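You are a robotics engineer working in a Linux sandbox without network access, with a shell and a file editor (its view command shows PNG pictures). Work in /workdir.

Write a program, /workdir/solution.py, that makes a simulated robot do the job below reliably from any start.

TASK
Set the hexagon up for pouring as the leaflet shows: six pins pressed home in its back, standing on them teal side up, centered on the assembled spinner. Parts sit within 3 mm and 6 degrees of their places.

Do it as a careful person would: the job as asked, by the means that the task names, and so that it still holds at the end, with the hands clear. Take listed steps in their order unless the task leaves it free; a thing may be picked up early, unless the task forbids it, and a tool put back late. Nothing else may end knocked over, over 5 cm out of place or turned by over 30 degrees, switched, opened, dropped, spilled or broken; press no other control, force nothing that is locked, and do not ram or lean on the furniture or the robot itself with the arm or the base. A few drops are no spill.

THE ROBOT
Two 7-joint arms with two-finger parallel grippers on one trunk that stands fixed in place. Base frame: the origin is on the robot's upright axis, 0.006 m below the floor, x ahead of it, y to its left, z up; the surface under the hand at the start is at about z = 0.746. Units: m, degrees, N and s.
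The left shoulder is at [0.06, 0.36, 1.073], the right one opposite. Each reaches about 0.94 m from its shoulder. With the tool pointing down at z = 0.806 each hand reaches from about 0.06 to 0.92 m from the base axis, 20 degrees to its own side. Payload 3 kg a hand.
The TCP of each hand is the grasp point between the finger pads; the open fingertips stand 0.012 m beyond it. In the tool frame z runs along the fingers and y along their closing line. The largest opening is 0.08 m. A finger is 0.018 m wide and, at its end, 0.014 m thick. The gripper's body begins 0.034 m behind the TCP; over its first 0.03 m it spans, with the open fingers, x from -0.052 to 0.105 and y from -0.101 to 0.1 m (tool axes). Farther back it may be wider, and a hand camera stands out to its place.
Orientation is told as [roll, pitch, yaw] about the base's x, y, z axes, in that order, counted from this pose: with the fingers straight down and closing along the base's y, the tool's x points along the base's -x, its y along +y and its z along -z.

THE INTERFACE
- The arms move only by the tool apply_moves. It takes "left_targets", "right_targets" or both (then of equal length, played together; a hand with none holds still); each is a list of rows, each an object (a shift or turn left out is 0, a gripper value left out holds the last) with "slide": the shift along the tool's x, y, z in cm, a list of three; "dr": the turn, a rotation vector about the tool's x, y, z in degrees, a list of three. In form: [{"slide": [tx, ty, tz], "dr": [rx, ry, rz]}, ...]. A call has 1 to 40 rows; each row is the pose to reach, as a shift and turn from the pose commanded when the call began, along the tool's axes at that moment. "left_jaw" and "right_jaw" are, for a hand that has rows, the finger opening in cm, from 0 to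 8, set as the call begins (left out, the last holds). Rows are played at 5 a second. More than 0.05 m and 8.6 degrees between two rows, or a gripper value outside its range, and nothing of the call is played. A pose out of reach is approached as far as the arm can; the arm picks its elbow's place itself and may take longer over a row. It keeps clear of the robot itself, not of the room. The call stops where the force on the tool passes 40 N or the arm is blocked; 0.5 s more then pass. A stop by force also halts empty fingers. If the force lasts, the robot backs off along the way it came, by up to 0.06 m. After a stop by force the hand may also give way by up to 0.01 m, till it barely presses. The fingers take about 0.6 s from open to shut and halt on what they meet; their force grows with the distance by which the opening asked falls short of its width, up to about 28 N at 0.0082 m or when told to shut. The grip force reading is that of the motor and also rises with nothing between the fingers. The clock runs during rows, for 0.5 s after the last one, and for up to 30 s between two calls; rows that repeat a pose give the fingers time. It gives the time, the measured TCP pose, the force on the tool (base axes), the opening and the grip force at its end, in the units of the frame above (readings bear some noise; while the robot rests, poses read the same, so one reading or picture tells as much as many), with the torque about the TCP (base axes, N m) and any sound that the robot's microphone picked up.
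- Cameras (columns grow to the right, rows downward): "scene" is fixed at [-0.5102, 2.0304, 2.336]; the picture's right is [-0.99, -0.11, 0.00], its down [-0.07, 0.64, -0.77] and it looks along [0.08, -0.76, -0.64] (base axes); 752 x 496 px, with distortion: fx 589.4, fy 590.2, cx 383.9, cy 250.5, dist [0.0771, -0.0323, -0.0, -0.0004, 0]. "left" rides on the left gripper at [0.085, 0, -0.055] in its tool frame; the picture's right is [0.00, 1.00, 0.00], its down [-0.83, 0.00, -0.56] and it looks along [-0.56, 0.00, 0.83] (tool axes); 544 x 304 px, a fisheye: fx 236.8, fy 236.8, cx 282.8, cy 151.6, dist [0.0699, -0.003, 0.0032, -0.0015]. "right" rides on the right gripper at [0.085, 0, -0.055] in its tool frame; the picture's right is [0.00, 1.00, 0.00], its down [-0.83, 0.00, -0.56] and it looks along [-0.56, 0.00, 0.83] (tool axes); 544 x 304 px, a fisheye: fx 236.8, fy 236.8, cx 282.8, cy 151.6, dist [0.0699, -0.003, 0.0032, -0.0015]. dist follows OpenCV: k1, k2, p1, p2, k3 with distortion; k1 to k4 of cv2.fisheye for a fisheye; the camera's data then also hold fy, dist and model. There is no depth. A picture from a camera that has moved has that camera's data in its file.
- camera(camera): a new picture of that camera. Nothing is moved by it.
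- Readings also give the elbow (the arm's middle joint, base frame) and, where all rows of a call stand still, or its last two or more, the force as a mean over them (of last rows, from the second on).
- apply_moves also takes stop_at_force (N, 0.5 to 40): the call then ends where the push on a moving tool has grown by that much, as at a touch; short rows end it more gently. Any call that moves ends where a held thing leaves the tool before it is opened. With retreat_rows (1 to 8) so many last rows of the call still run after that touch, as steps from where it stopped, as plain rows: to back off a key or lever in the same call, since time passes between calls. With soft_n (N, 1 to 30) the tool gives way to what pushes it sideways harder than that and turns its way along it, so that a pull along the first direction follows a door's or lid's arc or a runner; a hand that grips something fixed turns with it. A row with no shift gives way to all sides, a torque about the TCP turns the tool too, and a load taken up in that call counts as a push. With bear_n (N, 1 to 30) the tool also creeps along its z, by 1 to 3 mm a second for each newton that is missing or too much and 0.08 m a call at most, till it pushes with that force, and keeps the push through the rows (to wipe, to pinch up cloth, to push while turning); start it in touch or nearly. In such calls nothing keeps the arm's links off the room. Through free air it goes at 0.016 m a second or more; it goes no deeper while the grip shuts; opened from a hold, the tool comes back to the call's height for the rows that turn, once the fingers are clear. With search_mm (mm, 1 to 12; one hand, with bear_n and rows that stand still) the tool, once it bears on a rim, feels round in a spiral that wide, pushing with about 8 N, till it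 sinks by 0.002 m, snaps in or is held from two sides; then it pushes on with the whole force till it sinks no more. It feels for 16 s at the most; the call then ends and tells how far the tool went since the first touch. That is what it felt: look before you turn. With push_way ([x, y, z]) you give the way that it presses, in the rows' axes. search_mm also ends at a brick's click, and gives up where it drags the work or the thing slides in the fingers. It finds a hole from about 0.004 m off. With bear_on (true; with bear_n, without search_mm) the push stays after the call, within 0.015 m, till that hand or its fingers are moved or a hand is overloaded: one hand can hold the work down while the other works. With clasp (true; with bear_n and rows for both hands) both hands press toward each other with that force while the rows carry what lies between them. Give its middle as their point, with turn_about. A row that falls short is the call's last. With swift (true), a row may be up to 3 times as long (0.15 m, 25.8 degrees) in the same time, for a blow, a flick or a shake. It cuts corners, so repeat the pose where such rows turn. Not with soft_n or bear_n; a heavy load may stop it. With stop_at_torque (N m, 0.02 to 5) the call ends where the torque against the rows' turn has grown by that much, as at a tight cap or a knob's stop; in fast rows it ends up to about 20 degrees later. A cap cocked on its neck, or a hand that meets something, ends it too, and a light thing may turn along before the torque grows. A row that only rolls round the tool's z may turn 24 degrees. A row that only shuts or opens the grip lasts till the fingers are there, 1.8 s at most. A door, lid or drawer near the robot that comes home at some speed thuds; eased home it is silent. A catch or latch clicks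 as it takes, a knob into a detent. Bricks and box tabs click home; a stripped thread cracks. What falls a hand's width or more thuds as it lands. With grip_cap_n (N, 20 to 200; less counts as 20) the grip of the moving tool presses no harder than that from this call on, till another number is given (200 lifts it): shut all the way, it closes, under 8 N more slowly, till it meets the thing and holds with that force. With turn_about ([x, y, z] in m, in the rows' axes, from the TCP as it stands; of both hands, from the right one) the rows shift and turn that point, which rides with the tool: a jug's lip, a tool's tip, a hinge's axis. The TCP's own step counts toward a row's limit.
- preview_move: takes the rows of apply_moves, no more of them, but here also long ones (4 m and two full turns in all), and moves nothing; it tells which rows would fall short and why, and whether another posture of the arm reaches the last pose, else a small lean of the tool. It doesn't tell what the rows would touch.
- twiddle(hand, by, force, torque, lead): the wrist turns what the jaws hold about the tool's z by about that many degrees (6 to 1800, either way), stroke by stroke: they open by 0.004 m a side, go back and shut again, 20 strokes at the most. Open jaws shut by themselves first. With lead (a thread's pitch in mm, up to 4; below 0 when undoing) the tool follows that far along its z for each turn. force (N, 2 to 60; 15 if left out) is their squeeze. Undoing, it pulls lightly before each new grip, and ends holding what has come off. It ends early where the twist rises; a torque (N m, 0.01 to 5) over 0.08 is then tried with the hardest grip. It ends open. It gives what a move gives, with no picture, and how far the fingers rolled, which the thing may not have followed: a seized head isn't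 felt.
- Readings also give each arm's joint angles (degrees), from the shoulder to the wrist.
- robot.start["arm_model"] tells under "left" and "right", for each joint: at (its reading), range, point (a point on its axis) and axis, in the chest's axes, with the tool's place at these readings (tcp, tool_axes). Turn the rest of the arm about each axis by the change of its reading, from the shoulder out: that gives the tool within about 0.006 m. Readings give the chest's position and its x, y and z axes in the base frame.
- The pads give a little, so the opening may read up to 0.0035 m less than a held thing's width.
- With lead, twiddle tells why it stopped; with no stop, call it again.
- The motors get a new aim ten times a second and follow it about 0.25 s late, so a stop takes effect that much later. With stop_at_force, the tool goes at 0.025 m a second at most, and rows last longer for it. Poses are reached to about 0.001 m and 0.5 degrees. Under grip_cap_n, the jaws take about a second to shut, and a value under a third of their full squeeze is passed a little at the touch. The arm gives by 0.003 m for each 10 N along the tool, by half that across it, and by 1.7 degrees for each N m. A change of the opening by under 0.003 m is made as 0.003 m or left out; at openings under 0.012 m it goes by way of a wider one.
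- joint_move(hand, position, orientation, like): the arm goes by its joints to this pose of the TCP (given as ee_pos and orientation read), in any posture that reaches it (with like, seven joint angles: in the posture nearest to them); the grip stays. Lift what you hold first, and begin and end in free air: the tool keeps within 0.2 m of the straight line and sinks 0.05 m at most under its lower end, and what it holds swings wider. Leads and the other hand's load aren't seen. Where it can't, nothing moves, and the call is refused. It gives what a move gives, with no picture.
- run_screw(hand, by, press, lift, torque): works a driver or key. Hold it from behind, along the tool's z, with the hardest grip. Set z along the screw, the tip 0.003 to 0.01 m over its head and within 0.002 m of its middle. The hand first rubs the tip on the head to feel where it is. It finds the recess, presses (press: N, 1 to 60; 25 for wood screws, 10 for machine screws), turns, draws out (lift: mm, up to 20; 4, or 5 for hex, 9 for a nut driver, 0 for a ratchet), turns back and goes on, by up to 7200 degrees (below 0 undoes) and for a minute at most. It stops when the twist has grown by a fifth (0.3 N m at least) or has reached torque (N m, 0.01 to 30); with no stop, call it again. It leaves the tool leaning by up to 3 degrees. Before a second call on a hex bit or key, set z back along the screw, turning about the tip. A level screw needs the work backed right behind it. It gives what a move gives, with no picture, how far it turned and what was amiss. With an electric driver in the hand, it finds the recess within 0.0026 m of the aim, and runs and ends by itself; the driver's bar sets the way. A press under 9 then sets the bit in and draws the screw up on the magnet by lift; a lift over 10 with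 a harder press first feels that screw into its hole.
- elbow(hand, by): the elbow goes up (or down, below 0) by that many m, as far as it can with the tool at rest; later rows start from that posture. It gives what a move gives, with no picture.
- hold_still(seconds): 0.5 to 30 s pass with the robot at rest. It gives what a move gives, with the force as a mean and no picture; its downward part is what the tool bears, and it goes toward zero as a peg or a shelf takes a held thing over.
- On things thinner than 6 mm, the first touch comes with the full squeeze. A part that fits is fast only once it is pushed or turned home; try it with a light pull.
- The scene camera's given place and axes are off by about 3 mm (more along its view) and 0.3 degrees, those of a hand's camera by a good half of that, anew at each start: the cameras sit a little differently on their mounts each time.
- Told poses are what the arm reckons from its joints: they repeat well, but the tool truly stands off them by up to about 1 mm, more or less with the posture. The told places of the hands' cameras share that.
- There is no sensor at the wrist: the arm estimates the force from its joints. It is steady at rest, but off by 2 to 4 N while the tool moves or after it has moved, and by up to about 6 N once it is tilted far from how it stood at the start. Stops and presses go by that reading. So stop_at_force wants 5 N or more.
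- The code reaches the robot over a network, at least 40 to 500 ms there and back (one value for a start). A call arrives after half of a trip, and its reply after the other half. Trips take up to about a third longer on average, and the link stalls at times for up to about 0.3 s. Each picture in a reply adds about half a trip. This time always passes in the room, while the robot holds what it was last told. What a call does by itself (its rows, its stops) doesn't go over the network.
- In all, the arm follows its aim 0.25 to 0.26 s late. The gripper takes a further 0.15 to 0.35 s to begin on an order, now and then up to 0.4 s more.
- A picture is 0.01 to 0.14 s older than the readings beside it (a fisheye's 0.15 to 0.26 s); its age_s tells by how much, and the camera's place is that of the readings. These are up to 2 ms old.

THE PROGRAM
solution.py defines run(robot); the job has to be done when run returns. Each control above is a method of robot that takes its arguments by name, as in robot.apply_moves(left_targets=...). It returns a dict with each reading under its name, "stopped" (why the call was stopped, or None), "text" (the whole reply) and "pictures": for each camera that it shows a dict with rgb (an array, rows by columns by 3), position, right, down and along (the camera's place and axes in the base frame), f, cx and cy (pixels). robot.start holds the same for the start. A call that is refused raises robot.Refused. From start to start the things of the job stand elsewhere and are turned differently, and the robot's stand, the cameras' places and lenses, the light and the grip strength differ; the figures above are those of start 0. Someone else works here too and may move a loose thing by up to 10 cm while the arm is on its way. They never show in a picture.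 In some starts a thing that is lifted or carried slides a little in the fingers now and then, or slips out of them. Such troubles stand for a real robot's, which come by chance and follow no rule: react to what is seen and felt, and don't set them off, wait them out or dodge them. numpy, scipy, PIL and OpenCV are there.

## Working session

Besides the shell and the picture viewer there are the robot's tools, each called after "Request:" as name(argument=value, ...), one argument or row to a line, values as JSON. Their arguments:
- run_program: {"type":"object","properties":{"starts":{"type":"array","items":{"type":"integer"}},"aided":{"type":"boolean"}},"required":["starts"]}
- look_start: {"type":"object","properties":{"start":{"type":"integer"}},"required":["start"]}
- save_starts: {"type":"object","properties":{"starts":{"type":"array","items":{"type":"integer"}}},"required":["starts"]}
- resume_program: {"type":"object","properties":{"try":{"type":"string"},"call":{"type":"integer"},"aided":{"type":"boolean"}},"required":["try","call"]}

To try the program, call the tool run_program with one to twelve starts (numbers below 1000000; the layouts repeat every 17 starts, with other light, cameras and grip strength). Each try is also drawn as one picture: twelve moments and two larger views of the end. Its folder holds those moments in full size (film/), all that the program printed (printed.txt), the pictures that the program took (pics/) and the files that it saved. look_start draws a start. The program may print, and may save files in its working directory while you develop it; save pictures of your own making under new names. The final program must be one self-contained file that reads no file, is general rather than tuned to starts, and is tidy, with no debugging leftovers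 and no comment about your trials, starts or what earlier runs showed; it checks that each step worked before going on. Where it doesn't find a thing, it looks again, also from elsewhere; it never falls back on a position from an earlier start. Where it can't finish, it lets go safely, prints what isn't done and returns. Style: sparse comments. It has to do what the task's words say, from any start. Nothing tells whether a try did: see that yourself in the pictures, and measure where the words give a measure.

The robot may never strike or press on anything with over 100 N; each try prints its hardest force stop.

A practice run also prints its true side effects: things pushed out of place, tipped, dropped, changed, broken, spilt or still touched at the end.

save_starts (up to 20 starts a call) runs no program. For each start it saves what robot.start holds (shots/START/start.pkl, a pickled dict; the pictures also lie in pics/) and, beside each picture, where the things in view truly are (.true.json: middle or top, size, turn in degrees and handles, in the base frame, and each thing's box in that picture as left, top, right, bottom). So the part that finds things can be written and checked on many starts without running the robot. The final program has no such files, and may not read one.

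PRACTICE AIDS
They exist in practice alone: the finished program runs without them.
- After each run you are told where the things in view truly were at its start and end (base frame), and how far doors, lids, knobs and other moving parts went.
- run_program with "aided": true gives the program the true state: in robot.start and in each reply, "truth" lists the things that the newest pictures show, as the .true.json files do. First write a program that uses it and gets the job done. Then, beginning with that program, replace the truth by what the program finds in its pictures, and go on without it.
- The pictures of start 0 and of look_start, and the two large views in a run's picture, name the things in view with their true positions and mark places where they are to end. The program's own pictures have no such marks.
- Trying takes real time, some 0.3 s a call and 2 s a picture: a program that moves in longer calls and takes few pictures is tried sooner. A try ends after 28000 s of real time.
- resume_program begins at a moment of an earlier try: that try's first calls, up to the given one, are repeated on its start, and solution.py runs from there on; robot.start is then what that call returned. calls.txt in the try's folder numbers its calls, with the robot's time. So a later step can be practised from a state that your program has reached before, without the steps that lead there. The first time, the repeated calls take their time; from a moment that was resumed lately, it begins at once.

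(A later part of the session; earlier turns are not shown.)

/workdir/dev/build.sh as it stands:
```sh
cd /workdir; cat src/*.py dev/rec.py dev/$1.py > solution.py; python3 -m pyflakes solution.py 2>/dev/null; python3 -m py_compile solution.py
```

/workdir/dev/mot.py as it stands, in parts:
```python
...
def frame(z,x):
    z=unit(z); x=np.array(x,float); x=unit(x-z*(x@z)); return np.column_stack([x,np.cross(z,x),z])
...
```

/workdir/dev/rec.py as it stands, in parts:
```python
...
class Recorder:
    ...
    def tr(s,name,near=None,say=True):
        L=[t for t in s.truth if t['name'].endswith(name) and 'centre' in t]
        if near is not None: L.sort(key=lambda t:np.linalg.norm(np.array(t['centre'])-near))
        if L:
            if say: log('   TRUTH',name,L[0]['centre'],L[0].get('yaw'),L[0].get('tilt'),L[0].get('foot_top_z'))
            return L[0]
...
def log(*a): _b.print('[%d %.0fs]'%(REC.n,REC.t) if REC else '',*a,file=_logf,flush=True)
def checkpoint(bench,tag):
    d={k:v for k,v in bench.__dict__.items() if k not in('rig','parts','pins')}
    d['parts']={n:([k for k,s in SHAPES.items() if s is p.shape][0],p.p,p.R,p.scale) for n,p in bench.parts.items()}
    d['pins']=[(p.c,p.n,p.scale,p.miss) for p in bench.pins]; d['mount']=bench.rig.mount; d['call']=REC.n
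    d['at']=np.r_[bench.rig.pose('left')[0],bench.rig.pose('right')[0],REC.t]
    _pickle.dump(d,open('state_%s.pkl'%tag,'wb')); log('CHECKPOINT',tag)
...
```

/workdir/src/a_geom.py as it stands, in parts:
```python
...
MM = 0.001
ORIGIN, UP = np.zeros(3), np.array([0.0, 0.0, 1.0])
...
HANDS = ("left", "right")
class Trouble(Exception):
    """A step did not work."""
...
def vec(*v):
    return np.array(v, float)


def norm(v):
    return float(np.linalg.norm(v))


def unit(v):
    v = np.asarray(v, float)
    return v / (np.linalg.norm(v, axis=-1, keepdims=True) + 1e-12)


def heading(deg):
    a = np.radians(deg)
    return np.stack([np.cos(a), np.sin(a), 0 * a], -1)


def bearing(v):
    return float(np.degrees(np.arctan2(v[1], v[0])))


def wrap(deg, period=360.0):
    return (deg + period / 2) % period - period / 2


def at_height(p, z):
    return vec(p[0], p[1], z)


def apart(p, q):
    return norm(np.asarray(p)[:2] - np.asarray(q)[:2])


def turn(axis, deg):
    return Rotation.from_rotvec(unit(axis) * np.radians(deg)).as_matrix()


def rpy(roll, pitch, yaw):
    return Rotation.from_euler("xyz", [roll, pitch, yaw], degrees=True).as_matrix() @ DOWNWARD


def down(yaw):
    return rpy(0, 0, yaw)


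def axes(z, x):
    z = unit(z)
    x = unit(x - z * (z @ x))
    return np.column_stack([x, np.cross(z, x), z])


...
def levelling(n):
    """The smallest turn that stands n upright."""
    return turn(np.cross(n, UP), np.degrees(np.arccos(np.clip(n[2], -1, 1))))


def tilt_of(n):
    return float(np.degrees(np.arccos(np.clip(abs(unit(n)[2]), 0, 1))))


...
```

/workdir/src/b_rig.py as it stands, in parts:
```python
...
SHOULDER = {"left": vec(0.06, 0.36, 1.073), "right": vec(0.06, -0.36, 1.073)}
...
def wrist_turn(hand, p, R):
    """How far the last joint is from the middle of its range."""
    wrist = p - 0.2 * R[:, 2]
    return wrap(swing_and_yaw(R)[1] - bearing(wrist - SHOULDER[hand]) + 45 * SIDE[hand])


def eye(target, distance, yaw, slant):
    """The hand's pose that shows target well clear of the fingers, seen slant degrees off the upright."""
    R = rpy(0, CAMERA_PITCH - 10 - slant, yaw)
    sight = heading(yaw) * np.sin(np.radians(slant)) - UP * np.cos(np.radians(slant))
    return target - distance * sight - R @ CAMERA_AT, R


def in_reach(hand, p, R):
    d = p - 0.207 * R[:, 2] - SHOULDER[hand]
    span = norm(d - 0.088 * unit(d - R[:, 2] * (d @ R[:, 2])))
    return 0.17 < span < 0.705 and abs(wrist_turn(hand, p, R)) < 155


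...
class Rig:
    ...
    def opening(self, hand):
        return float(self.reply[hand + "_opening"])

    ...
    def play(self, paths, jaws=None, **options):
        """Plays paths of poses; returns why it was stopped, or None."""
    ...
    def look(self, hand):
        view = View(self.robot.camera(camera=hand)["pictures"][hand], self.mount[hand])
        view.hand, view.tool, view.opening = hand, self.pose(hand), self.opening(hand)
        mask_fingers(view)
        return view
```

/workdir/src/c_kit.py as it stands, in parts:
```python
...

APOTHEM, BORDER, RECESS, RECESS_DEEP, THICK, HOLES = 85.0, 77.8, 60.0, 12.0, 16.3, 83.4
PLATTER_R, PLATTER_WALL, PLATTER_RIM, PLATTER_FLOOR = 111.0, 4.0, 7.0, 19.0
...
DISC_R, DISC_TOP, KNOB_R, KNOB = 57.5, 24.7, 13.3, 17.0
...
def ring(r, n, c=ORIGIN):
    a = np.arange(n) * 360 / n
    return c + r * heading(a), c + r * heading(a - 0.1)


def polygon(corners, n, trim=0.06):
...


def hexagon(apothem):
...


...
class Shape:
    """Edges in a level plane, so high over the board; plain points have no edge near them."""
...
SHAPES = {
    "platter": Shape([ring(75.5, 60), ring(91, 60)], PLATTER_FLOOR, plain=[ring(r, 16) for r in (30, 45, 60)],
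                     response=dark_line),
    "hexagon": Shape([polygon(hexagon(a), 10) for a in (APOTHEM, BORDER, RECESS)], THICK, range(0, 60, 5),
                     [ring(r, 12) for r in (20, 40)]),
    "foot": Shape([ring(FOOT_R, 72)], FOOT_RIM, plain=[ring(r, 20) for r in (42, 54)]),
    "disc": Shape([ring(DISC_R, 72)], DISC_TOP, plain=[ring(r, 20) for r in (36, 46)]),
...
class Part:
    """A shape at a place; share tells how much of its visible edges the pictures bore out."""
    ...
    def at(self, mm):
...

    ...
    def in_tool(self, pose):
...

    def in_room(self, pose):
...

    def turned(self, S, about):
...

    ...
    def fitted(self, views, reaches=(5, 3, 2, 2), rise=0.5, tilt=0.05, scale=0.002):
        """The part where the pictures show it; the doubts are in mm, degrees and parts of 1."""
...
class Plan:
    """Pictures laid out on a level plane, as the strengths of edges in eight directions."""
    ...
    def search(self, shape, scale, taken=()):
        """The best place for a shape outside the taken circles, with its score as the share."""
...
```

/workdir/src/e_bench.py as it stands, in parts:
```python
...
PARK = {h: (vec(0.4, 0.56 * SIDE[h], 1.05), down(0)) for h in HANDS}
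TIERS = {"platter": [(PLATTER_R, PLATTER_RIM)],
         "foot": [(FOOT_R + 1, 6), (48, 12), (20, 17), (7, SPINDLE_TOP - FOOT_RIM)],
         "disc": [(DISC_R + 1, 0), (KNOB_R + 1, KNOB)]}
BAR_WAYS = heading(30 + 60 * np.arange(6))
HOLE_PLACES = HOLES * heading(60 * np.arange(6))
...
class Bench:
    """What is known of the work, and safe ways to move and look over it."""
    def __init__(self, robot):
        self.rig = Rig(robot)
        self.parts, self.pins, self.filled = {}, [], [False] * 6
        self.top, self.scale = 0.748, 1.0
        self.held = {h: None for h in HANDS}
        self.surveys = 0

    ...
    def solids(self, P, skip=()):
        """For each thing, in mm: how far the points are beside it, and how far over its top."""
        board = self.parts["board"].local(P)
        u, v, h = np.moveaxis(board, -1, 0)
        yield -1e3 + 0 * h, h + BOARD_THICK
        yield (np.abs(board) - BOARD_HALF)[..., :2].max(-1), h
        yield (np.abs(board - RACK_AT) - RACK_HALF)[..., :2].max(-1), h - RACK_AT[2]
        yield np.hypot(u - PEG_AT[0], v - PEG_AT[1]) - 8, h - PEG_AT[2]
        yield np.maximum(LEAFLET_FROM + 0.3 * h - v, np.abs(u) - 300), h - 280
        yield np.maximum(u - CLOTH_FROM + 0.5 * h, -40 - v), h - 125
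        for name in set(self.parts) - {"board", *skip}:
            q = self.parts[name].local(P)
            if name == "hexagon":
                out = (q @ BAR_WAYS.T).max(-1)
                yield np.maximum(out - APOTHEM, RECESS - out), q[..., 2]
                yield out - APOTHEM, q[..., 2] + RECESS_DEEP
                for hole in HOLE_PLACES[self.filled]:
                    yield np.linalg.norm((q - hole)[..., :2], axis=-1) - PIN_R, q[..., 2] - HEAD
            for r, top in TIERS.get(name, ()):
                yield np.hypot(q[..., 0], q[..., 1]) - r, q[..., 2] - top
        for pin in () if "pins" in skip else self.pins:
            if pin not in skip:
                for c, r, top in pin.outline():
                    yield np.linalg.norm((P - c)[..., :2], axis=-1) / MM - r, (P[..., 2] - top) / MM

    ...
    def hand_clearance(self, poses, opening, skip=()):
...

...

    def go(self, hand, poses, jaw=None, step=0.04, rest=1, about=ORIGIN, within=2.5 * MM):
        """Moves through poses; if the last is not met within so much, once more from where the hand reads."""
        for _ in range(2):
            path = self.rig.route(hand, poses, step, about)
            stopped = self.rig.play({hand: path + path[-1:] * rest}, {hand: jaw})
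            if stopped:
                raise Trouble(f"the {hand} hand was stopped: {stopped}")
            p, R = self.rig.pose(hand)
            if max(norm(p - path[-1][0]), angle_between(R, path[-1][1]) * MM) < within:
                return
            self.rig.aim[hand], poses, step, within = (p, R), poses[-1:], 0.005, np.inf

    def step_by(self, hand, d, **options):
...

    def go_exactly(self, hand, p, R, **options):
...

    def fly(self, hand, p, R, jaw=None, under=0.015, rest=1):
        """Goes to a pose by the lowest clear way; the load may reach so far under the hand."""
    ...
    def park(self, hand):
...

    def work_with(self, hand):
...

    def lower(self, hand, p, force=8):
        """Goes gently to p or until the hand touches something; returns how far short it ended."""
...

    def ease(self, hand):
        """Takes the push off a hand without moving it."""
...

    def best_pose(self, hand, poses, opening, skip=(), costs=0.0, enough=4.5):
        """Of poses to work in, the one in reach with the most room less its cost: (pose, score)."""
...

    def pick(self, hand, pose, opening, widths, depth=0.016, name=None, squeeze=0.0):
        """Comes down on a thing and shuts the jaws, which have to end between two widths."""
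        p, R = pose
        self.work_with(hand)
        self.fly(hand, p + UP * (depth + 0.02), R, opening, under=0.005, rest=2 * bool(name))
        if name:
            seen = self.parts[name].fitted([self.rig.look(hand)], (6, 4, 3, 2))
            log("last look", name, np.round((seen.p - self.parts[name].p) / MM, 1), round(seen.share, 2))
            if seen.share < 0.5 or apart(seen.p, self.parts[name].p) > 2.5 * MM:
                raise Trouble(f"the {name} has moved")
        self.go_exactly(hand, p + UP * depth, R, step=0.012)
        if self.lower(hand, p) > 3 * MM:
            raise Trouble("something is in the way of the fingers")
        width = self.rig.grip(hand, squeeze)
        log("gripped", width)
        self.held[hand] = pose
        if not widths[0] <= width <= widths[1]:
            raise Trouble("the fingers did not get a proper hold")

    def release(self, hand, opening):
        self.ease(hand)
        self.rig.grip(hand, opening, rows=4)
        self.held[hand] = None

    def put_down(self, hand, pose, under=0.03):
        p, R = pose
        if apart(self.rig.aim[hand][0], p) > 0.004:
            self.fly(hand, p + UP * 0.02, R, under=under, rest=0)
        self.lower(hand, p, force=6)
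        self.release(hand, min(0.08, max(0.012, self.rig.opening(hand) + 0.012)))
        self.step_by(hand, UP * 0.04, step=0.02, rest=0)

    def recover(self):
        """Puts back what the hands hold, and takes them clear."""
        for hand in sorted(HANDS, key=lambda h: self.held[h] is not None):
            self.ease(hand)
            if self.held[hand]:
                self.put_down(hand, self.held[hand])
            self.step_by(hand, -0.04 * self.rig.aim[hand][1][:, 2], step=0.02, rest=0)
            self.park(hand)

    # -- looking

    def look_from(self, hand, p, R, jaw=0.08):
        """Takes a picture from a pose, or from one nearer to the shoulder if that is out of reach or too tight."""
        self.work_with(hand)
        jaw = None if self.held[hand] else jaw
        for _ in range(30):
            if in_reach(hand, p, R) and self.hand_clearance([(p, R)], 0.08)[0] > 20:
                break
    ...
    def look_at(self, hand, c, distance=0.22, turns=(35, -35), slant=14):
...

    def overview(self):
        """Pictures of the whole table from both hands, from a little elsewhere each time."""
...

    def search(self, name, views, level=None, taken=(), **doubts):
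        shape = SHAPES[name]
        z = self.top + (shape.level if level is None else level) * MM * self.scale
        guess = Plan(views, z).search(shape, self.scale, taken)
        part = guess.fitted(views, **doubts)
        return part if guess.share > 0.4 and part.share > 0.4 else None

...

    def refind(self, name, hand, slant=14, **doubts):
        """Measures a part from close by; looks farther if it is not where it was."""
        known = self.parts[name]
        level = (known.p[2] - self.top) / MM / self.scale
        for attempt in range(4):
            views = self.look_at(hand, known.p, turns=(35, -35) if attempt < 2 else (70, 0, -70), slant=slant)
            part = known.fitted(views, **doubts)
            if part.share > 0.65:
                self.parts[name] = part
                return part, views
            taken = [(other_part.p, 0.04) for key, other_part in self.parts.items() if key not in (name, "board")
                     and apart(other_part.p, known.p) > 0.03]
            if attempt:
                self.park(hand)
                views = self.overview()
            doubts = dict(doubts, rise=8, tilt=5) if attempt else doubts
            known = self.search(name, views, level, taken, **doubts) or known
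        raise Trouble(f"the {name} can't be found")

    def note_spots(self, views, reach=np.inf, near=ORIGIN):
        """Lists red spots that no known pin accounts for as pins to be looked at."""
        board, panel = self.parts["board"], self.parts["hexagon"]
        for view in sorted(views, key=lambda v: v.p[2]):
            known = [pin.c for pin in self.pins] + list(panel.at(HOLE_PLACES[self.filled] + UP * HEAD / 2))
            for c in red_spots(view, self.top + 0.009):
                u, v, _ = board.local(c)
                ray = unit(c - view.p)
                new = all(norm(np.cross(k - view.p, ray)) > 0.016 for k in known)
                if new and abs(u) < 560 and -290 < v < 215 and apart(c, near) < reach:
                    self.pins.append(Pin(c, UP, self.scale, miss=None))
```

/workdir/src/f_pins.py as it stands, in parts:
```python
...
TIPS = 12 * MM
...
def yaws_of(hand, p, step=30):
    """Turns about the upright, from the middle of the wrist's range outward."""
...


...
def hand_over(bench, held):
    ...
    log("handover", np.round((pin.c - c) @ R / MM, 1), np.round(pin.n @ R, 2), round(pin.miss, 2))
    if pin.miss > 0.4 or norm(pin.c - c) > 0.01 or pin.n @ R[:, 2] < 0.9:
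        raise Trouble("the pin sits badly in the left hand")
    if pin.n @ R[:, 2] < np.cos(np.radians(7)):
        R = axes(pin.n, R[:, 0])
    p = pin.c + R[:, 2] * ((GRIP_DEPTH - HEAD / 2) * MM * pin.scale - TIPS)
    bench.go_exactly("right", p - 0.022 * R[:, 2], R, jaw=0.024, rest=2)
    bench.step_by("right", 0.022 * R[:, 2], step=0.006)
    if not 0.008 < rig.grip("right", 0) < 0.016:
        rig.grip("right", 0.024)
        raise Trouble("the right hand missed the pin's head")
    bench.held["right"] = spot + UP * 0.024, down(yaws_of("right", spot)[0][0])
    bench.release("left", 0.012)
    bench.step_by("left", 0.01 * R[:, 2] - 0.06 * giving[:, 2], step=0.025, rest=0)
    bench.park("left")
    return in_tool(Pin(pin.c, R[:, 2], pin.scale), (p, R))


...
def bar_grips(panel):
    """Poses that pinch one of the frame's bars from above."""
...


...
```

```bash
cd /workdir && python3 - <<'E'
def sub(f,a,b,n=1):
    s=open(f).read(); assert s.count(a)>=1,(f,a); open(f,'w').write(s.replace(a,b) if n==0 else s.replace(a,b,n))
f='src/c_kit.py'
sub(f,'''    "foot": Shape(''','''    "face": Shape([polygon(hexagon(APOTHEM), 14)], THICK + STILT, range(0, 60, 5), [ring(r, 16) for r in (20, 45, 70)]),
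    "rim": Shape([ring(PLATTER_R, 90)], PLATTER_FLOOR + PLATTER_RIM),
    "foot": Shape(''')
sub(f,'THICK, HOLES = 85.0, 77.8, 60.0, 12.0, 16.3, 83.4','THICK, HOLES, STILT = 85.0, 77.8, 60.0, 12.0, 16.3, 83.4, 15.6')
f='src/e_bench.py'
sub(f,'''        self.held = {h: None for h in HANDS}
''','''        self.held, self.widths = {h: None for h in HANDS}, {h: 0.0 for h in HANDS}
''')
sub(f,'''            for r, top in TIERS.get(name, ()):''','''            if name == "face":
                yield (q @ BAR_WAYS.T).max(-1) - APOTHEM, q[..., 2]
            for r, top in TIERS.get(name, ()):''')
s=open(f).read()
a=s.index('    def pick(self'); b=s.index('    # -- looking')
s=s[:a]+'''    def pick(self, hand, pose, opening, widths, depth=0.016, name=None, squeeze=0.0):
        """Comes down on a thing and shuts the jaws, which have to end between two widths."""
        p, R = pose
        before = p - depth * R[:, 2]
        self.work_with(hand)
        self.fly(hand, before + 0.02 * UP, R, opening, under=0.005, rest=2 * bool(name))
        if name:
            seen = self.parts[name].fitted([self.rig.look(hand)], (6, 4, 3, 2))
            log("last look", name, np.round((seen.p - self.parts[name].p) / MM, 1), round(seen.share, 2))
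            if seen.share < 0.5 or apart(seen.p, self.parts[name].p) > 2.5 * MM:
                raise Trouble(f"the {name} has moved")
        self.go_exactly(hand, before, R, step=0.012)
        if self.lower(hand, p) > 3 * MM:
            raise Trouble("something is in the way of the fingers")
        if not widths[0] <= self.shut(hand, pose, squeeze) <= widths[1]:
            raise Trouble("the fingers did not get a proper hold")

    def shut(self, hand, back, squeeze=0.0):
        """Grips; back is the pose in which the load can be put down again."""
        self.held[hand], self.widths[hand] = back, self.rig.grip(hand, squeeze)
        log("gripped", hand, self.widths[hand])
        return self.widths[hand]

    def holds(self, hand):
        return self.held[hand] is not None and self.rig.opening(hand) > 0.7 * self.widths[hand] - 0.6 * MM

    def release(self, hand, opening):
        self.ease(hand)
        self.rig.grip(hand, opening, rows=4)
        self.held[hand] = None

    def put_down(self, hand, pose, under=0.03):
        p, R = pose
        if apart(self.rig.aim[hand][0], p) > 0.004:
            self.fly(hand, p + UP * 0.02, R, under=under, rest=0)
        self.lower(hand, p, force=6)
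        self.release(hand, min(0.08, max(0.012, self.rig.opening(hand) + 0.018)))
        self.step_by(hand, UP * 0.04, step=0.02, rest=0)

    def recover(self):
        """Puts back what the hands hold, and takes them clear."""
        for hand in sorted(HANDS, key=self.holds):
            self.ease(hand)
            if self.holds(hand):
                self.put_down(hand, self.held[hand])
            self.held[hand] = None
            self.step_by(hand, -0.04 * self.rig.aim[hand][1][:, 2], step=0.02, rest=0)
            self.park(hand)

'''+s[b:]
a=s.index('    def refind(self'); b=s.index('    def note_spots')
s=s[:a]+'''    def hunt(self, name, views):
        """Looks for a part that has gone from its place and may lie higher, lower or aslant."""
        known = self.parts[name]
        taken = [(part.p, 0.04) for key, part in self.parts.items() if key in ("foot", "disc") and key != name
                 and name in ("foot", "disc") and apart(part.p, known.p) > 0.03]
        level = known.shape.level * MM * self.scale
        heights = {round(z, 2): z for z in (self.top + level + vec(-0.012, 0, 0.015, 0.03)).tolist() + [known.p[2]]}
        guess = max((Plan(views, z).search(known.shape, self.scale, taken) for z in heights.values()), key=lambda g: g.share)
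        best = guess.fitted(views)
        for S in [np.eye(3)] + [turn(heading(a), lean) for lean in (10, 22) for a in range(0, 360, 45)]:
            if best.share > 0.8:
                break
            fit = guess.turned(S, guess.p).fitted(views, (12, 9, 6, 4, 3, 2), rise=12, tilt=8)
            best = fit if fit.share > best.share + 0.08 else best
        log("hunt", name, round(guess.share, 2), round(best.share, 2), best.p, round(tilt_of(best.R[:, 2]), 1))
        return best if best.share > 0.4 else None

    def refind(self, name, hand, slant=14, **doubts):
        """Measures a part from close by; looks farther if it is not where it was."""
        known = self.parts[name]
        for attempt in range(4):
            views = self.look_at(hand, known.p, turns=(35, -35) if attempt < 2 else (70, 0, -70), slant=slant)
            part = known.fitted(views, **doubts)
            log("refind", name, np.round((part.p - known.p) / MM, 1), round(tilt_of(part.R[:, 2]), 1), round(part.share, 2))
            if part.share > 0.65:
                self.parts[name] = part
                return part, views
            found = self.hunt(name, views)
            if attempt or not found:
                self.park(hand)
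                found = self.hunt(name, self.overview()) or found
            known = found or known
            if tilt_of(known.R[:, 2]) > 2 or abs(known.p[2] - self.parts[name].p[2]) > 2 * MM:
                doubts = dict(rise=5, tilt=4)
            self.parts[name] = known
        raise Trouble(f"the {name} can't be found")

'''+s[b:]
open(f,'w').write(s)
sub(f,'''    def search(self, name, views, level=None, taken=(), **doubts):
        shape = SHAPES[name]
        z = self.top + (shape.level if level is None else level) * MM * self.scale
        guess = Plan(views, z).search(shape, self.scale, taken)''','''    def search(self, name, views, taken=(), **doubts):
        shape = SHAPES[name]
        guess = Plan(views, self.top + shape.level * MM * self.scale).search(shape, self.scale, taken)''')
f='src/f_pins.py'
sub(f,'''    if not 0.008 < rig.grip("right", 0) < 0.016:
        rig.grip("right", 0.024)
        raise Trouble("the right hand missed the pin's head")
    bench.held["right"] = spot + UP * 0.024, down(yaws_of("right", spot)[0][0])
''','''    if not 0.008 < bench.shut("right", (spot + UP * 0.024, down(yaws_of("right", spot)[0][0]))) < 0.016:
        bench.release("right", 0.024)
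        raise Trouble("the right hand missed the pin's head")
''')
E
cat > src/g_spinner.py <<'E'


# ---------------------------------------------------------------- the spinner

SEAT = {"disc": 47.2, "platter": 52.0}
LOOSELY = dict(rise=4, tilt=4)


def above_seat(bench, name, part):
    return (part.p[2] - bench.top) / MM - SEAT[name] * bench.scale


def knob_grips(disc):
    return [(disc.at((KNOB - 1.5) * UP), disc.R @ rpy(0, pitch, yaw), 0.1 * abs(pitch))
            for pitch in (0, -20, 20) for yaw in range(0, 360, 20)]


def rim_grips(platter):
    """Pinches across the rim, leaning by about as much as the platter sags in them."""
    grips = []
    for lean, bite, cost in ((9, 8.0, 0), (0, 6.5, 6)):
        for out in heading(np.arange(0, 360, 15)):
            along = turn(np.cross(UP, out), lean) @ -UP
            c = platter.at(out * (PLATTER_R - PLATTER_WALL / 2 - 0.5) + UP * PLATTER_RIM + along * bite)
            for side in (1, -1):
                R = platter.R @ axes(along, side * np.cross(UP, out))
                grips.append((c - TIPS * R[:, 2], R, cost))
    return grips


def placing(held, R, c):
    """The pose, turned like R, in which a held part lies level with its middle at c."""
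    R = levelling(R @ held.R[:, 2]) @ R
    return c - R @ held.p, R


def plan_transfer(bench, name, hands, grips, opening, target):
    """The hand, its grip and its turn at the target that have the most room, with little turning in between."""
    part, best = bench.parts[name], (-np.inf, None)
    spins = vec(0, 30, -30, 60, -60, 90, -90)
    for hand in hands:
        for p, R, cost in grips:
            first = bench.best_pose(hand, [(p, R)], opening, [name], enough=15)[1]
            first -= cost + 0.02 * abs(wrist_turn(hand, p, R)) + 10 * apart(p, SHOULDER[hand])
            if first + 15 > best[0]:
                poses = [placing(part.in_tool((p, R)), turn(UP, a) @ R, target) for a in spins]
                costs = [0.03 * abs(a) + 0.02 * abs(wrist_turn(hand, *pose)) + 10 * apart(pose[0], SHOULDER[hand])
                         for a, pose in zip(spins, poses)]
                end, second = bench.best_pose(hand, poses, opening, [name, "foot", "disc"], np.array(costs), enough=15)
                if first + second > best[0]:
                    best = first + second, (hand, (p, R), end[1])
    if best[1] is None:
        raise Trouble(f"the {name} can't be got at")
    return best[1]


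def look_at_held(bench, hand, held):
    """Measures how a part sits in the hand, where it may have sagged or slid; returns it in the room as well."""
    view = bench.rig.look(hand)
    expected, (p, R) = held.in_room(view.tool), view.tool
    best = expected.fitted([view], (8, 6, 4, 3, 2), **LOOSELY)
    for S in [turn(axis, sign * a) for a in (5, 10, 15) for axis in R.T for sign in (1, -1)]:
        if best.share > 0.75:
            break
        best = max(best, expected.turned(S, p).fitted([view], (8, 6, 4, 3, 2), **LOOSELY), key=lambda part: part.share)
    log("in hand", np.round((best.p - expected.p) / MM, 1), round(tilt_of(best.R[:, 2]), 1), round(best.share, 2), bench.rig.opening(hand))
    if best.share < 0.5 or not bench.holds(hand):
        raise Trouble("the part is no longer held properly")
    return best.in_tool(view.tool), best


def seat(bench, name, hand, held, R, target):
    """Lines a held part up over its post and lowers it, a little to one side or another if it does not go on."""
    over = target + 0.023 * UP
    for offset in [ORIGIN, *heading(vec(0, 180, 60, 240, 120, 300)) * 1.2 * MM, ORIGIN]:
        for _ in range(4):
            bench.go_exactly(hand, *placing(held, R, over + offset), step=0.01, about=held.p, rest=2)
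            held, part = look_at_held(bench, hand, held)
            if norm(part.p - over - offset) < 1.5 * MM and tilt_of(part.R[:, 2]) < 1.2:
                break
        p, R = placing(held, R, target + offset)
        bench.go_exactly(hand, p + 0.021 * UP, R, step=0.005)
        bench.lower(hand, p + 0.009 * UP, force=6)
        held, part = look_at_held(bench, hand, held)
        log("entered?", offset / MM, np.round((part.p - target) / MM, 1), round(tilt_of(part.R[:, 2]), 1))
        if above_seat(bench, name, part) < 14:
            bench.lower(hand, p, force=6)
            return held
    raise Trouble(f"the {name} does not go on")


def press_hub(bench, name, hand):
    """Presses a part that sticks on its post down, with a fingertip on either side of the knob."""
    part = bench.parts[name]
    yaws, costs = yaws_of(hand, part.p)
    poses = [(part.p + TIPS * UP, down(yaw)) for yaw in yaws]
    pose = bench.best_pose(hand, poses, 0.04, [name, "disc", "foot"], 0.02 * costs, enough=15)[0]
    if pose is None:
        raise Trouble(f"the {name} can't be pressed down")
    bench.fly(hand, pose[0] + 0.025 * UP, pose[1], 0.04, under=0)
    bench.lower(hand, pose[0] - (above_seat(bench, name, part) + 2) * MM * UP, force=10)
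    bench.step_by(hand, 0.05 * UP, step=0.015, rest=0)
    bench.parts[name] = part.turned(levelling(part.R[:, 2]), part.p)
    bench.parts[name].p[2] = bench.top + SEAT[name] * MM * bench.scale


def mount(bench, name, base, grips_of, opening, widths):
    """Sets the disc on the foot's spindle, or the platter on the disc's knob."""
    def plan(hands):
        target = at_height(bench.parts[base].p, bench.top + SEAT[name] * MM * bench.scale)
        return target, *plan_transfer(bench, name, hands, grips_of(bench.parts[name]), opening, target)

    pressed = False
    for _ in range(6):
        part = bench.parts[name]
        on_post = apart(part.p, bench.parts[base].p) < 0.02
        hand = min(HANDS, key=lambda h: apart(part.p, SHOULDER[h]) + 0.12 * (h == "right"))
        if not on_post:
            hand = plan(HANDS)[1]
            bench.refind(base, hand, slant=0)
        part = bench.refind(name, hand, slant=14 * on_post, **LOOSELY if on_post or name == "platter" else {})[0]
        high, tilt = above_seat(bench, name, part), tilt_of(part.R[:, 2])
        log("seated?", name, round(high, 1), round(tilt, 1), np.round((part.p - bench.parts[base].p) / MM, 1))
        if apart(part.p, bench.parts[base].p) < 0.02:
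            if abs(high) < 2 and tilt < 2.5:
                return
            if 0 < high < 14 and tilt < 8 and not pressed:
                press_hub(bench, name, hand)
                pressed = True
                continue
        target, hand, grip, R = plan([hand])
        bench.pick(hand, grip, opening, widths, name=name)
        held = part.in_tool(bench.rig.pose(hand))
        height = target[2] + 0.03
        bench.step_by(hand, UP * max(height - part.p[2], 0.02), step=0.008, rest=2)
        held, part = look_at_held(bench, hand, held)
        stops = [(bench.rig.aim[hand][1], part.p), (R, target)]
        bench.go(hand, [placing(held, Q, at_height(c, height)) for Q, c in stops], step=0.015, about=held.p, rest=0)
        held = seat(bench, name, hand, held, R, target)
        bench.parts[name] = held.in_room(bench.rig.pose(hand))
        bench.release(hand, opening)
        bench.step_by(hand, -0.03 * bench.rig.aim[hand][1][:, 2], step=0.015, rest=0)
    raise Trouble(f"the {name} is not seated")


def mount_disc(bench):
    mount(bench, "disc", "foot", knob_grips, 0.046, (0.02, 0.03))


def mount_platter(bench):
    mount(bench, "platter", "disc", rim_grips, 0.014, (0.0015, 0.009))
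E
cat > src/h_stand.py <<'E'


# ---------------------------------------------------------------- standing the hexagon up

ACROSS, AHEAD = vec(0, -1, 0), vec(1, 0, 0)
HANDOVER_LEAN = 45
BITE, FINGER = 0.014, 0.014


def roll(bench, hand, by):
    p, R = bench.rig.aim[hand]
    path = [(p, turn(R[:, 2], a) @ R) for a in np.linspace(0, by, int(abs(by) / 6) + 2)[1:]]
    bench.follow(hand, path)


def lift_hexagon(bench):
    """The right hand takes the hexagon by a bar and lifts it; returns it in the tool's frame."""
    panel, platter = bench.refind("hexagon", "right")[0], bench.parts["platter"]
    grips = bar_grips(panel)[1::2]
    costs = np.array([0.01 * abs(wrist_turn("right", *grip) - 60) + 10 * apart(grip[0], SHOULDER["right"]) for grip in grips])
    grip = bench.best_pose("right", grips, 0.038, ["hexagon"], costs, enough=8)[0]
    if grip is None:
        raise Trouble("the hexagon can't be got at")
    bench.pick("right", grip, 0.038, (0.0125, 0.029), name="hexagon", squeeze=0.011)
    held = panel.in_tool(bench.rig.pose("right"))
    # Where the platter overhangs it, it has to come out sideways first.
    out = unit(at_height(panel.p - platter.p, 0)) * max(0.0, 0.216 * bench.scale - apart(panel.p, platter.p))
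    steps = [0.006 * UP, 0.006 * UP + out, 0.09 * UP + out]
    bench.go("right", [(grip[0] + d, grip[1]) for d in steps], step=0.012, rest=0)
    return held


def turn_over(bench, held):
    """The left hand takes the hexagon by the far edge and rolls it teal side up; returns its face in that hand."""
    rig, mm = bench.rig, MM * bench.scale
    middle, lean = vec(0.51, 0, bench.top + 0.19), turn(ACROSS, HANDOVER_LEAN)
    inside = held.at(-THICK / 2 * UP)
    level = axes(-UP, AHEAD)
    bench.go("right", [(middle - R @ inside, R) for R in (level, lean @ level)], step=0.02, about=inside)
    p = middle - ACROSS * (APOTHEM * mm - BITE + TIPS)
    bench.fly("left", p - 0.07 * ACROSS, axes(ACROSS, UP), 0.05, rest=0)
    roll(bench, "left", HANDOVER_LEAN - 90)
    R = lean @ axes(ACROSS, AHEAD)
    bench.go_exactly("left", p - 0.025 * ACROSS, R, step=0.02)
    if not bench.holds("right") or bench.lower("left", p) > 3 * MM:
        raise Trouble("the left hand can't get at the hexagon's edge")
    if not 0.006 < bench.shut("left", (p, R), squeeze=0.004) < 0.02:
        bench.release("left", 0.05)
        raise Trouble("the left hand missed the hexagon's edge")
    back = held.in_room(rig.pose("right"))
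    face = Part(SHAPES["face"], back.at(-THICK * UP), back.R @ np.diag([1, -1, -1]), bench.scale).in_tool(rig.pose("left"))
    bench.release("right", 0.04)
    bench.step_by("right", -0.03 * rig.aim["right"][1][:, 2], step=0.01, rest=0)
    bench.step_by("right", 0.1 * ACROSS - 0.06 * rig.aim["right"][1][:, 2], rest=0)
    del bench.parts["hexagon"]
    bench.go("right", [(middle + 0.22 * ACROSS + 0.12 * UP, down(0))], rest=0)
    roll(bench, "left", 180 - HANDOVER_LEAN)
    return face


def measure_face(bench, face):
    """Looks with the right hand at how the hexagon sits in the left one."""
    expected, views = face.in_room(bench.rig.pose("left")), []
    for d in (-0.035, 0.025):
        bench.go("right", [eye(expected.p + d * AHEAD, 0.21, 0, 0)], jaw=0.08, rest=2)
        views.append(bench.rig.look("right"))
    bench.go("right", [PARK["right"]], rest=0)
    guesses = [expected, Plan(views, expected.p[2]).search(expected.shape, bench.scale)]
    seen = max((guess.fitted(views, (10, 7, 5, 3, 2), rise=5, tilt=5) for guess in guesses), key=lambda part: part.share)
    log("face in hand", np.round((seen.p - expected.p) / MM, 1), np.round(seen.R[:, 2], 3), round(wrap(bearing(seen.R[:, 0]), 60), 1), round(seen.share, 2))
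    REC.tr("panel"), log(seen.at(-THICK / 2 * UP))
    if seen.share < 0.55 or not bench.holds("left"):
        raise Trouble("the hexagon is not in the left hand")
    return seen.in_tool(bench.rig.pose("left"))


def setting_down(bench, face, way):
    """The left hand's poses: with the far pins on the platter, with the near edge on its lower finger, and clear."""
    platter, mm = bench.parts["platter"], MM * bench.scale
    axis = np.cross(UP, way)
    p, R = placing(face, axes(way, -axis), platter.p + (THICK + STILT) * mm * UP)
    stood = face.in_room((p, R))
    pivot = platter.p + way * (((stood.at(HOLE_PLACES) - platter.p) @ way).max() + 5.8 * mm)
    near = face.R @ BAR_WAYS[(BAR_WAYS @ face.R[2]).argmin()]
    edge = (APOTHEM * mm + near @ face.p) / near[2]
    contact = vec(0, -0.025 * np.sign(R[2, 1]), edge)
    S, steep = turn(axis, 15), turn(axis, 45) @ R
    drop = (TIPS - edge + FINGER) * np.sqrt(0.5) + 1.5 * MM - STILT * mm
    q = at_height(p + edge * R[:, 2], platter.p[2] + STILT * mm + max(drop, 0)) - steep @ contact
    log("bite", round((TIPS - edge) / MM, 1), "drop", round(drop / MM, 1))
    return [(pivot + S @ (p - pivot), S @ R), (q, steep), (q - (max(drop, 0) + 1.5 * MM) * way, steep)], contact


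def set_down(bench, face):
    """The gripper is too wide to lay the hexagon level: it tips it on to its far pins, then lets it slide off a finger."""
    rig, platter = bench.rig, bench.parts["platter"]
    for swing in (50, 35, 65, 20, 80):
        way = heading(bearing(platter.p - SHOULDER["left"]) - swing)
        poses, contact = setting_down(bench, face, way)
        if all(in_reach("left", *pose) for pose in poses) and bench.hand_clearance(poses, 0.05, ["platter", "disc", "foot"]).min() > 10:
            break
    else:
        raise Trouble("there is no room to set the hexagon down")
    (p, R), tipped, clear = poses
    bench.go("left", [(p + 0.06 * UP, R)], step=0.02, rest=0)
    bench.go_exactly("left", p + 0.012 * UP, R, step=0.01)
    bench.lower("left", p)
    bench.parts["face"] = Part(face.shape, platter.p + (THICK + STILT) * MM * bench.scale * UP,
                               face.in_room(placing(face, R, ORIGIN)).R, bench.scale)
    snap("tilted")
    bench.release("left", 0.028)
    snap("28")
    rig.grip("left", 0.05)
    snap("50")
    bench.go("left", [tipped], step=0.005, about=contact)
    snap("tipped")
    bench.go("left", [clear], step=0.003)
    snap("clear")
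    bench.step_by("left", -0.04 * clear[1][:, 2], step=0.006, rest=0)
    bench.step_by("left", 0.06 * UP, rest=0)
    snap("away")


def nudge(bench, face, off):
    """Pushes on one of the hexagon's sides with shut fingertips, to take out most of the offset."""
    sides = sorted(BAR_WAYS @ face.R.T, key=lambda side: -side @ off)
    for side in unit(np.array(sides[:2]) * vec(1, 1, 0)):
        p = face.p + side * (APOTHEM * MM * bench.scale + 9.3 * MM)
        poses = [(p, axes(-UP, sign * side)) for sign in (-1, 1)]
        for hand in sorted(HANDS, key=lambda h: apart(p, SHOULDER[h]) + 0.12 * (h == "right")):
            costs = np.array([0.01 * abs(wrist_turn(hand, *pose)) for pose in poses])
            pose = bench.best_pose(hand, [(q + 0.005 * side, R) for q, R in poses], 0, ["face"], costs, enough=10)[0]
            if pose:
                bench.work_with(hand)
                bench.fly(hand, pose[0] + 0.025 * UP, pose[1], jaw=0, under=0)
                bench.go_exactly(hand, *pose, step=0.008)
                bench.lower(hand, p - side * (side @ off))
                bench.step_by(hand, 0.006 * side, step=0.004, rest=0)
                bench.step_by(hand, 0.04 * UP, step=0.02, rest=0)
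                face.p = face.p - side * (side @ off)
                return
    raise Trouble("the hexagon's side can't be got at")


def centre_hexagon(bench):
    for _ in range(8):
        platter = bench.parts["platter"]
        hand = min(HANDS, key=lambda h: apart(platter.p, SHOULDER[h]) + 0.12 * (h == "right"))
        face, views = bench.refind("face", hand, slant=0, reaches=(10, 7, 5, 3, 2), **LOOSELY)
        rim = Part(SHAPES["rim"], platter.at(PLATTER_RIM * UP), platter.R, bench.scale).fitted(views)
        if rim.share > 0.5:
            platter.p = at_height(rim.p, platter.p[2])
        off = at_height(face.p - platter.p, 0)
        high = (face.p[2] - platter.p[2]) / MM - (THICK + STILT) * bench.scale
        log("centred?", np.round(off / MM, 1), round(high, 1), round(tilt_of(face.R[:, 2]), 1), round(face.share, 2), "rim", round(rim.share, 2), platter.p)
        REC.tr("panel"), REC.tr("platter")
        if norm(off) < 1.3 * MM:
            if abs(high) > 3 or tilt_of(face.R[:, 2]) > 3:
                raise Trouble("the hexagon does not stand level on its pins")
            return
        nudge(bench, face, off)
    raise Trouble("the hexagon is not centred")


def stand_hexagon(bench):
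    if "face" not in bench.parts:
        bench.refind("platter", "left", slant=0)
        face = turn_over(bench, lift_hexagon(bench))
        set_down(bench, measure_face(bench, face))
    centre_hexagon(bench)
E
python3 - <<'E'
def sub(f,a,b,n=1):
    s=open(f).read(); assert s.count(a)>=1,(f,a); open(f,'w').write(s.replace(a,b) if n==0 else s.replace(a,b,n))
f='/workdir/src/e_bench.py'
sub(f,'''    def go(self, hand''','''    def follow(self, hand, path, jaw=None):
        stopped = self.rig.play({hand: path}, {hand: jaw})
        if stopped:
            raise Trouble(f"the {hand} hand was stopped: {stopped}")

    def go(self, hand''')
sub(f,'''            stopped = self.rig.play({hand: path + path[-1:] * rest}, {hand: jaw})
            if stopped:
                raise Trouble(f"the {hand} hand was stopped: {stopped}")
            p, R =''','''            self.follow(hand, path + path[-1:] * rest, jaw)
            p, R =''')
E
cat >> dev/rec.py <<'E'
def snap(tag):
    pass
E
cat > dev/ex13.py <<'E'

def run(robot):
    global REC
    REC=Recorder(robot); bench=Bench(REC)
    try:
        for step in (Bench.survey,set_pins,mount_disc,mount_platter):
            for i in range(6):
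                try: step(bench); break
                except Trouble as e: log('TROUBLE',e); bench.recover()
            else: return
            for h in HANDS: bench.park(h)
            checkpoint(bench,step.__name__)
    except Exception: log(_tb.format_exc())
E
sh dev/build.sh ex13; python3 - <<'E'
exec(open('/workdir/dev/lib.py').read())
out=vec(1,0,0); print(turn(np.cross(UP,out),9)@-UP)
print(turn(ACROSS,45)@AHEAD, turn(ACROSS,-45)@axes(ACROSS,UP)[:,0], turn(ACROSS,135)@turn(ACROSS,45)@AHEAD)
E
```

```text
[-0.156  0.    -0.988]
[0.707 0.    0.707] [0.707 0.    0.707] [-1.  0.  0.]
```

Request:
run_program(
  starts=[0,18,24],
  aided=true,
)

```text
start 0: the program ran to its end; ended at 311 s after 166 calls; force stops 0; side effects: none; picture: runs/020_start0/film.png
truly, at the start (base frame, m): spinner foot middle [0.563, 0.016, 0.774], turned -97.0 degrees; small turntable disc middle [0.417, 0.054, 0.775], turned 82.0 degrees; round drip platter middle [0.599, 0.313, 0.775], turned -97.0 degrees; small hexagon panel middle [0.549, -0.219, 0.762], turned -150.0 degrees; jumbo pin middle [0.337, -0.095, 0.753], turned 180.0 degrees; jumbo pin middle [0.328, -0.141, 0.753], turned -95.0 degrees; jumbo pin middle [0.376, -0.2, 0.769], turned 83.0 degrees; jumbo pin middle [0.341, -0.234, 0.761], turned 128.0 degrees; jumbo pin middle [0.383, -0.323, 0.761], turned -145.0 degrees; jumbo pin middle [0.414, -0.373, 0.761], turned -145.0 degrees; spinner kit board middle [0.524, 0.021, 0.761], turned -97.0 degrees; spinner leaflet middle [0.91, -0.017, 0.879], turned -117.0 degrees
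truly, at the end (base frame, m): spinner foot middle [0.563, 0.016, 0.774], turned -97.0 degrees; small turntable disc middle [0.417, 0.054, 0.775], turned 82.0 degrees; round drip platter middle [0.599, 0.313, 0.775], turned -97.0 degrees; small hexagon panel middle [0.551, -0.218, 0.762], turned -151.0 degrees; jumbo pin middle [0.48, -0.175, 0.775], turned 96.0 degrees; jumbo pin middle [0.328, -0.141, 0.753], turned -82.0 degrees; jumbo pin middle [0.624, -0.178, 0.775], turned 13.0 degrees; jumbo pin middle [0.341, -0.234, 0.761], turned 128.0 degrees; jumbo pin middle [0.553, -0.135, 0.775], turned 49.0 degrees; jumbo pin middle [0.414, -0.373, 0.761], turned -145.0 degrees; spinner kit board middle [0.525, 0.021, 0.761], turned -97.0 degrees

start 18: the program ran to its end; ended at 961 s after 486 calls; force stops 0; side effects: none; picture: runs/020_start18/film.png
truly, at the start (base frame, m): spinner foot middle [0.532, 0.108, 0.757], turned 16.0 degrees; small turntable disc middle [0.473, 0.274, 0.758], turned -83.0 degrees; round drip platter middle [0.591, 0.434, 0.758], turned -83.0 degrees; small hexagon panel middle [0.735, -0.141, 0.746], turned -8.0 degrees; jumbo pin middle [0.437, -0.032, 0.737], turned 158.0 degrees; jumbo pin middle [0.539, -0.066, 0.744], turned 100.0 degrees; jumbo pin middle [0.473, -0.111, 0.744], turned 143.0 degrees; jumbo pin middle [0.532, -0.136, 0.744], turned 130.0 degrees; jumbo pin middle [0.555, -0.192, 0.744], turned 87.0 degrees; jumbo pin middle [0.504, -0.257, 0.744], turned 26.0 degrees; spinner kit board middle [0.588, 0.142, 0.744], turned -83.0 degrees
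truly, at the end (base frame, m): spinner foot middle [0.533, 0.108, 0.757], turned 16.0 degrees; small turntable disc middle [0.533, 0.108, 0.78], turned -83.0 degrees; round drip platter middle [0.534, 0.108, 0.79], turned -82.0 degrees; small hexagon panel middle [0.7, -0.142, 0.746], turned -8.0 degrees; jumbo pin middle [0.73, -0.216, 0.757], turned 75.0 degrees; jumbo pin middle [0.651, -0.205, 0.757], turned 64.0 degrees; jumbo pin middle [0.62, -0.131, 0.757], turned 49.0 degrees; jumbo pin middle [0.78, -0.152, 0.757], turned 21.0 degrees; jumbo pin middle [0.669, -0.067, 0.757], turned 67.0 degrees; jumbo pin middle [0.749, -0.078, 0.757], turned -19.0 degrees; rumpled yellow t-shirt middle [0.698, 0.709, 0.766], its own corners (two of the hem, then the upper outer ends) [[0.69, 0.788, 0.732], [0.709, 0.717, 0.732], [0.612, 0.651, 0.731], [0.775, 0.773, 0.731]], the middle of its top edge [0.696, 0.626, 0.735], 19% lying open

start 24: the program ran to its end; ended at 2133 s after 1447 calls; force stops 0; side effects: none; picture: runs/020_start24/film.png
truly, at the start (base frame, m): spinner foot middle [0.618, 0.035, 0.767], turned -85.0 degrees; small turntable disc middle [0.441, 0.067, 0.768], turned -74.0 degrees; round drip platter middle [0.593, 0.343, 0.768], turned -85.0 degrees; small hexagon panel middle [0.678, -0.236, 0.755], turned -90.0 degrees; jumbo pin middle [0.463, 0.197, 0.753], turned 64.0 degrees; jumbo pin middle [0.439, -0.178, 0.753], turned 57.0 degrees; jumbo pin middle [0.441, -0.224, 0.753], turned 167.0 degrees; jumbo pin middle [0.519, -0.245, 0.753], turned -77.0 degrees; jumbo pin middle [0.48, -0.3, 0.762], turned 95.0 degrees; jumbo pin middle [0.599, -0.371, 0.753], turned 128.0 degrees; spinner kit board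 middle [0.578, 0.032, 0.753], turned -85.0 degrees; rumpled yellow t-shirt middle [0.711, 0.595, 0.774], its own corners (two of the hem, then the upper outer ends) [[0.705, 0.674, 0.74], [0.721, 0.603, 0.74], [0.623, 0.54, 0.739], [0.79, 0.656, 0.739]], the middle of its top edge [0.705, 0.511, 0.743], 19% lying open
truly, at the end (base frame, m): spinner foot middle [0.618, 0.035, 0.767], turned -85.0 degrees; small turntable disc middle [0.441, 0.067, 0.768], turned -74.0 degrees; round drip platter middle [0.594, 0.343, 0.768], turned -85.0 degrees; small hexagon panel middle [0.674, -0.265, 0.755], turned -71.0 degrees; jumbo pin middle [0.647, -0.184, 0.767], turned 38.0 degrees; jumbo pin middle [0.59, -0.248, 0.767], turned 36.0 degrees; jumbo pin middle [0.702, -0.346, 0.767], turned 157.0 degrees; jumbo pin middle [0.618, -0.329, 0.767], turned -65.0 degrees; jumbo pin middle [0.731, -0.201, 0.767], turned 24.0 degrees; rumpled yellow t-shirt middle [0.711, 0.595, 0.774], its own corners (two of the hem, then the upper outer ends) [[0.705, 0.674, 0.74], [0.721, 0.603, 0.74], [0.623, 0.54, 0.739], [0.79, 0.656, 0.739]], the middle of its top edge [0.705, 0.511, 0.743], 19% lying open
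```

```bash
cd /workdir; echo == 0; cut -c1-170 runs/020_start0/log.txt | grep -v "stopped: stopped in row" | tail -70
```

```text
== 0
[88 170s] gripped right 0.0121
[94 183s] hover [ 0.1 -0.3 -0.1] [-0.01 -0.    1.  ] 0.01 hex [ 0.2 -0.3  0.2] 0.99
[97 187s] short 2.7 [-0.9 -1.8  5.5]
[98 188s]    push 0.0 4.8 [-2.6 -2.7  9.7] False
[99 189s]    push 1.5 3.5 [-2.5 -2.  13. ] False
[100 190s]    push 3.0 3.5 [-1.  -1.8 14.2] False
[101 191s]    push 4.5 3.0 [-3.  -0.9 17.7] False
[102 192s]    push 6.0 2.4 [-3.  -1.1 20.6] False
[103 193s]    push 7.5 2.2 [-2.  -1.5 21.3] False
[104 194s]    push 9.0 -1.0 [-1.  -0.8 19.6] True
[112 210s] examined left [ 0.3493 -0.1044  0.7623] (array([ 0.3354, -0.0996,  0.752 ]), array([0.2192, 0.9757, 0.    ]), 0.03)
[117 222s] gripped left 0.023
[127 240s] examined left [ 0.4687 -0.0628  0.7603] (array([ 0.4682, -0.063 ,  0.76  ]), array([0.2166, 0.9763, 0.    ]), 0.01)
[132 249s] gripped left 0.0004
[139 263s] handover [-1.1 -1.2  0.5] [0.02 0.02 1.  ] 0.05
[143 269s] gripped right 0.0125
[149 282s] hover [-0.7  0.1 -0.2] [-0.02  0.02  1.  ] 0.01 hex [3.2 2.3 0.3] 0.99
[152 286s] short 1.9 [ 0.5 -1.2  1. ]
[153 288s]    push 0.0 3.7 [-1.6 -2.7  9.2] False
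[154 289s]    push 1.5 2.9 [-4.  -1.8 13.2] False
[155 290s]    push 3.0 1.3 [-3.5 -0.9 10.8] False
[156 291s]    push 4.5 -0.4 [-1.6 -1.5 11. ] True
[163 306s]    text: left hand out of reach, approached as far as the arm can: row 3 (row 3: the arm would meet the other arm; short by 0.018 m and 0.0 degrees)
[163 306s] TROUBLE the left hand was stopped: out of reach
[166 311s]    text: left hand out of reach, approached as far as the arm can: row 4 (row 4: the arm would meet the other arm; short by 0.018 m and 0.0 degrees)
[166 311s] Traceback (most recent call last):
  File "solution.py", line 1785, in run
    try: step(bench); break
         ~~~~^^^^^^^
  File "solution.py", line 1407, in set_pins
    held = fetch_pin(bench)
  File "solution.py", line 1211, in fetch_pin
    pin = examine(bench, hand, near)
  File "solution.py", line 1084, in examine
    views = pin_views(bench, hand, near)
  File "solution.py", line 1056, in pin_views
    return [bench.look_from(hand, *pose, jaw=0.05) for pose in eyes(max(yaws, key=openness))]
            ~~~~~~~~~~~~~~~^^^^^^^^^^^^^^^^^^^^^^^
  File "solution.py", line 919, in look_from
    self.fly(hand, p, R, jaw, under=0, rest=2)
    ~~~~~~~~^^^^^^^^^^^^^^^^^^^^^^^^^^^^^^^^^^
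  File "solution.py", line 831, in fly
    self.go(hand, [rise] * bool(z > p0[2]) + [over] + [(p, R)] * bool(z > p[2]), jaw, rest=rest)
    ~~~~~~~^^^^^^^^^^^^^^^^^^^^^^^^^^^^^^^^^^^^^^^^^^^^^^^^^^^^^^^^^^^^^^^^^^^^^^^^^^^^^^^^^^^^^
  File "solution.py", line 809, in go
    self.follow(hand, path + path[-1:] * rest, jaw)
    ~~~~~~~~~~~^^^^^^^^^^^^^^^^^^^^^^^^^^^^^^^^^^^^
  File "solution.py", line 803, in follow
    raise Trouble(f"the {hand} hand was stopped: {stopped}")
<run_path>.Trouble: the left hand was stopped: out of reach

During handling of the above exception, another exception occurred:

Traceback (most recent call last):
  File "solution.py", line 1786, in run
    except Trouble as e: log('TROUBLE',e); bench.recover()
                                           ~~~~~~~~~~~~~^^
  File "solution.py", line 904, in recover
    self.park(hand)
    ~~~~~~~~~^^^^^^
  File "solution.py", line 836, in park
    self.go(hand, [(at_height(p, max(p[2], self.top + 0.19)), R), PARK[hand]], rest=0)
    ~~~~~~~^^^^^^^^^^^^^^^^^^^^^^^^^^^^^^^^^^^^^^^^^^^^^^^^^^^^^^^^^^^^^^^^^^^^^^^^^^^
  File "solution.py", line 809, in go
    self.follow(hand, path + path[-1:] * rest, jaw)
    ~~~~~~~~~~~^^^^^^^^^^^^^^^^^^^^^^^^^^^^^^^^^^^^
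  File "solution.py", line 803, in follow
    raise Trouble(f"the {hand} hand was stopped: {stopped}")
<run_path>.Trouble: the left hand was stopped: out of reach
```

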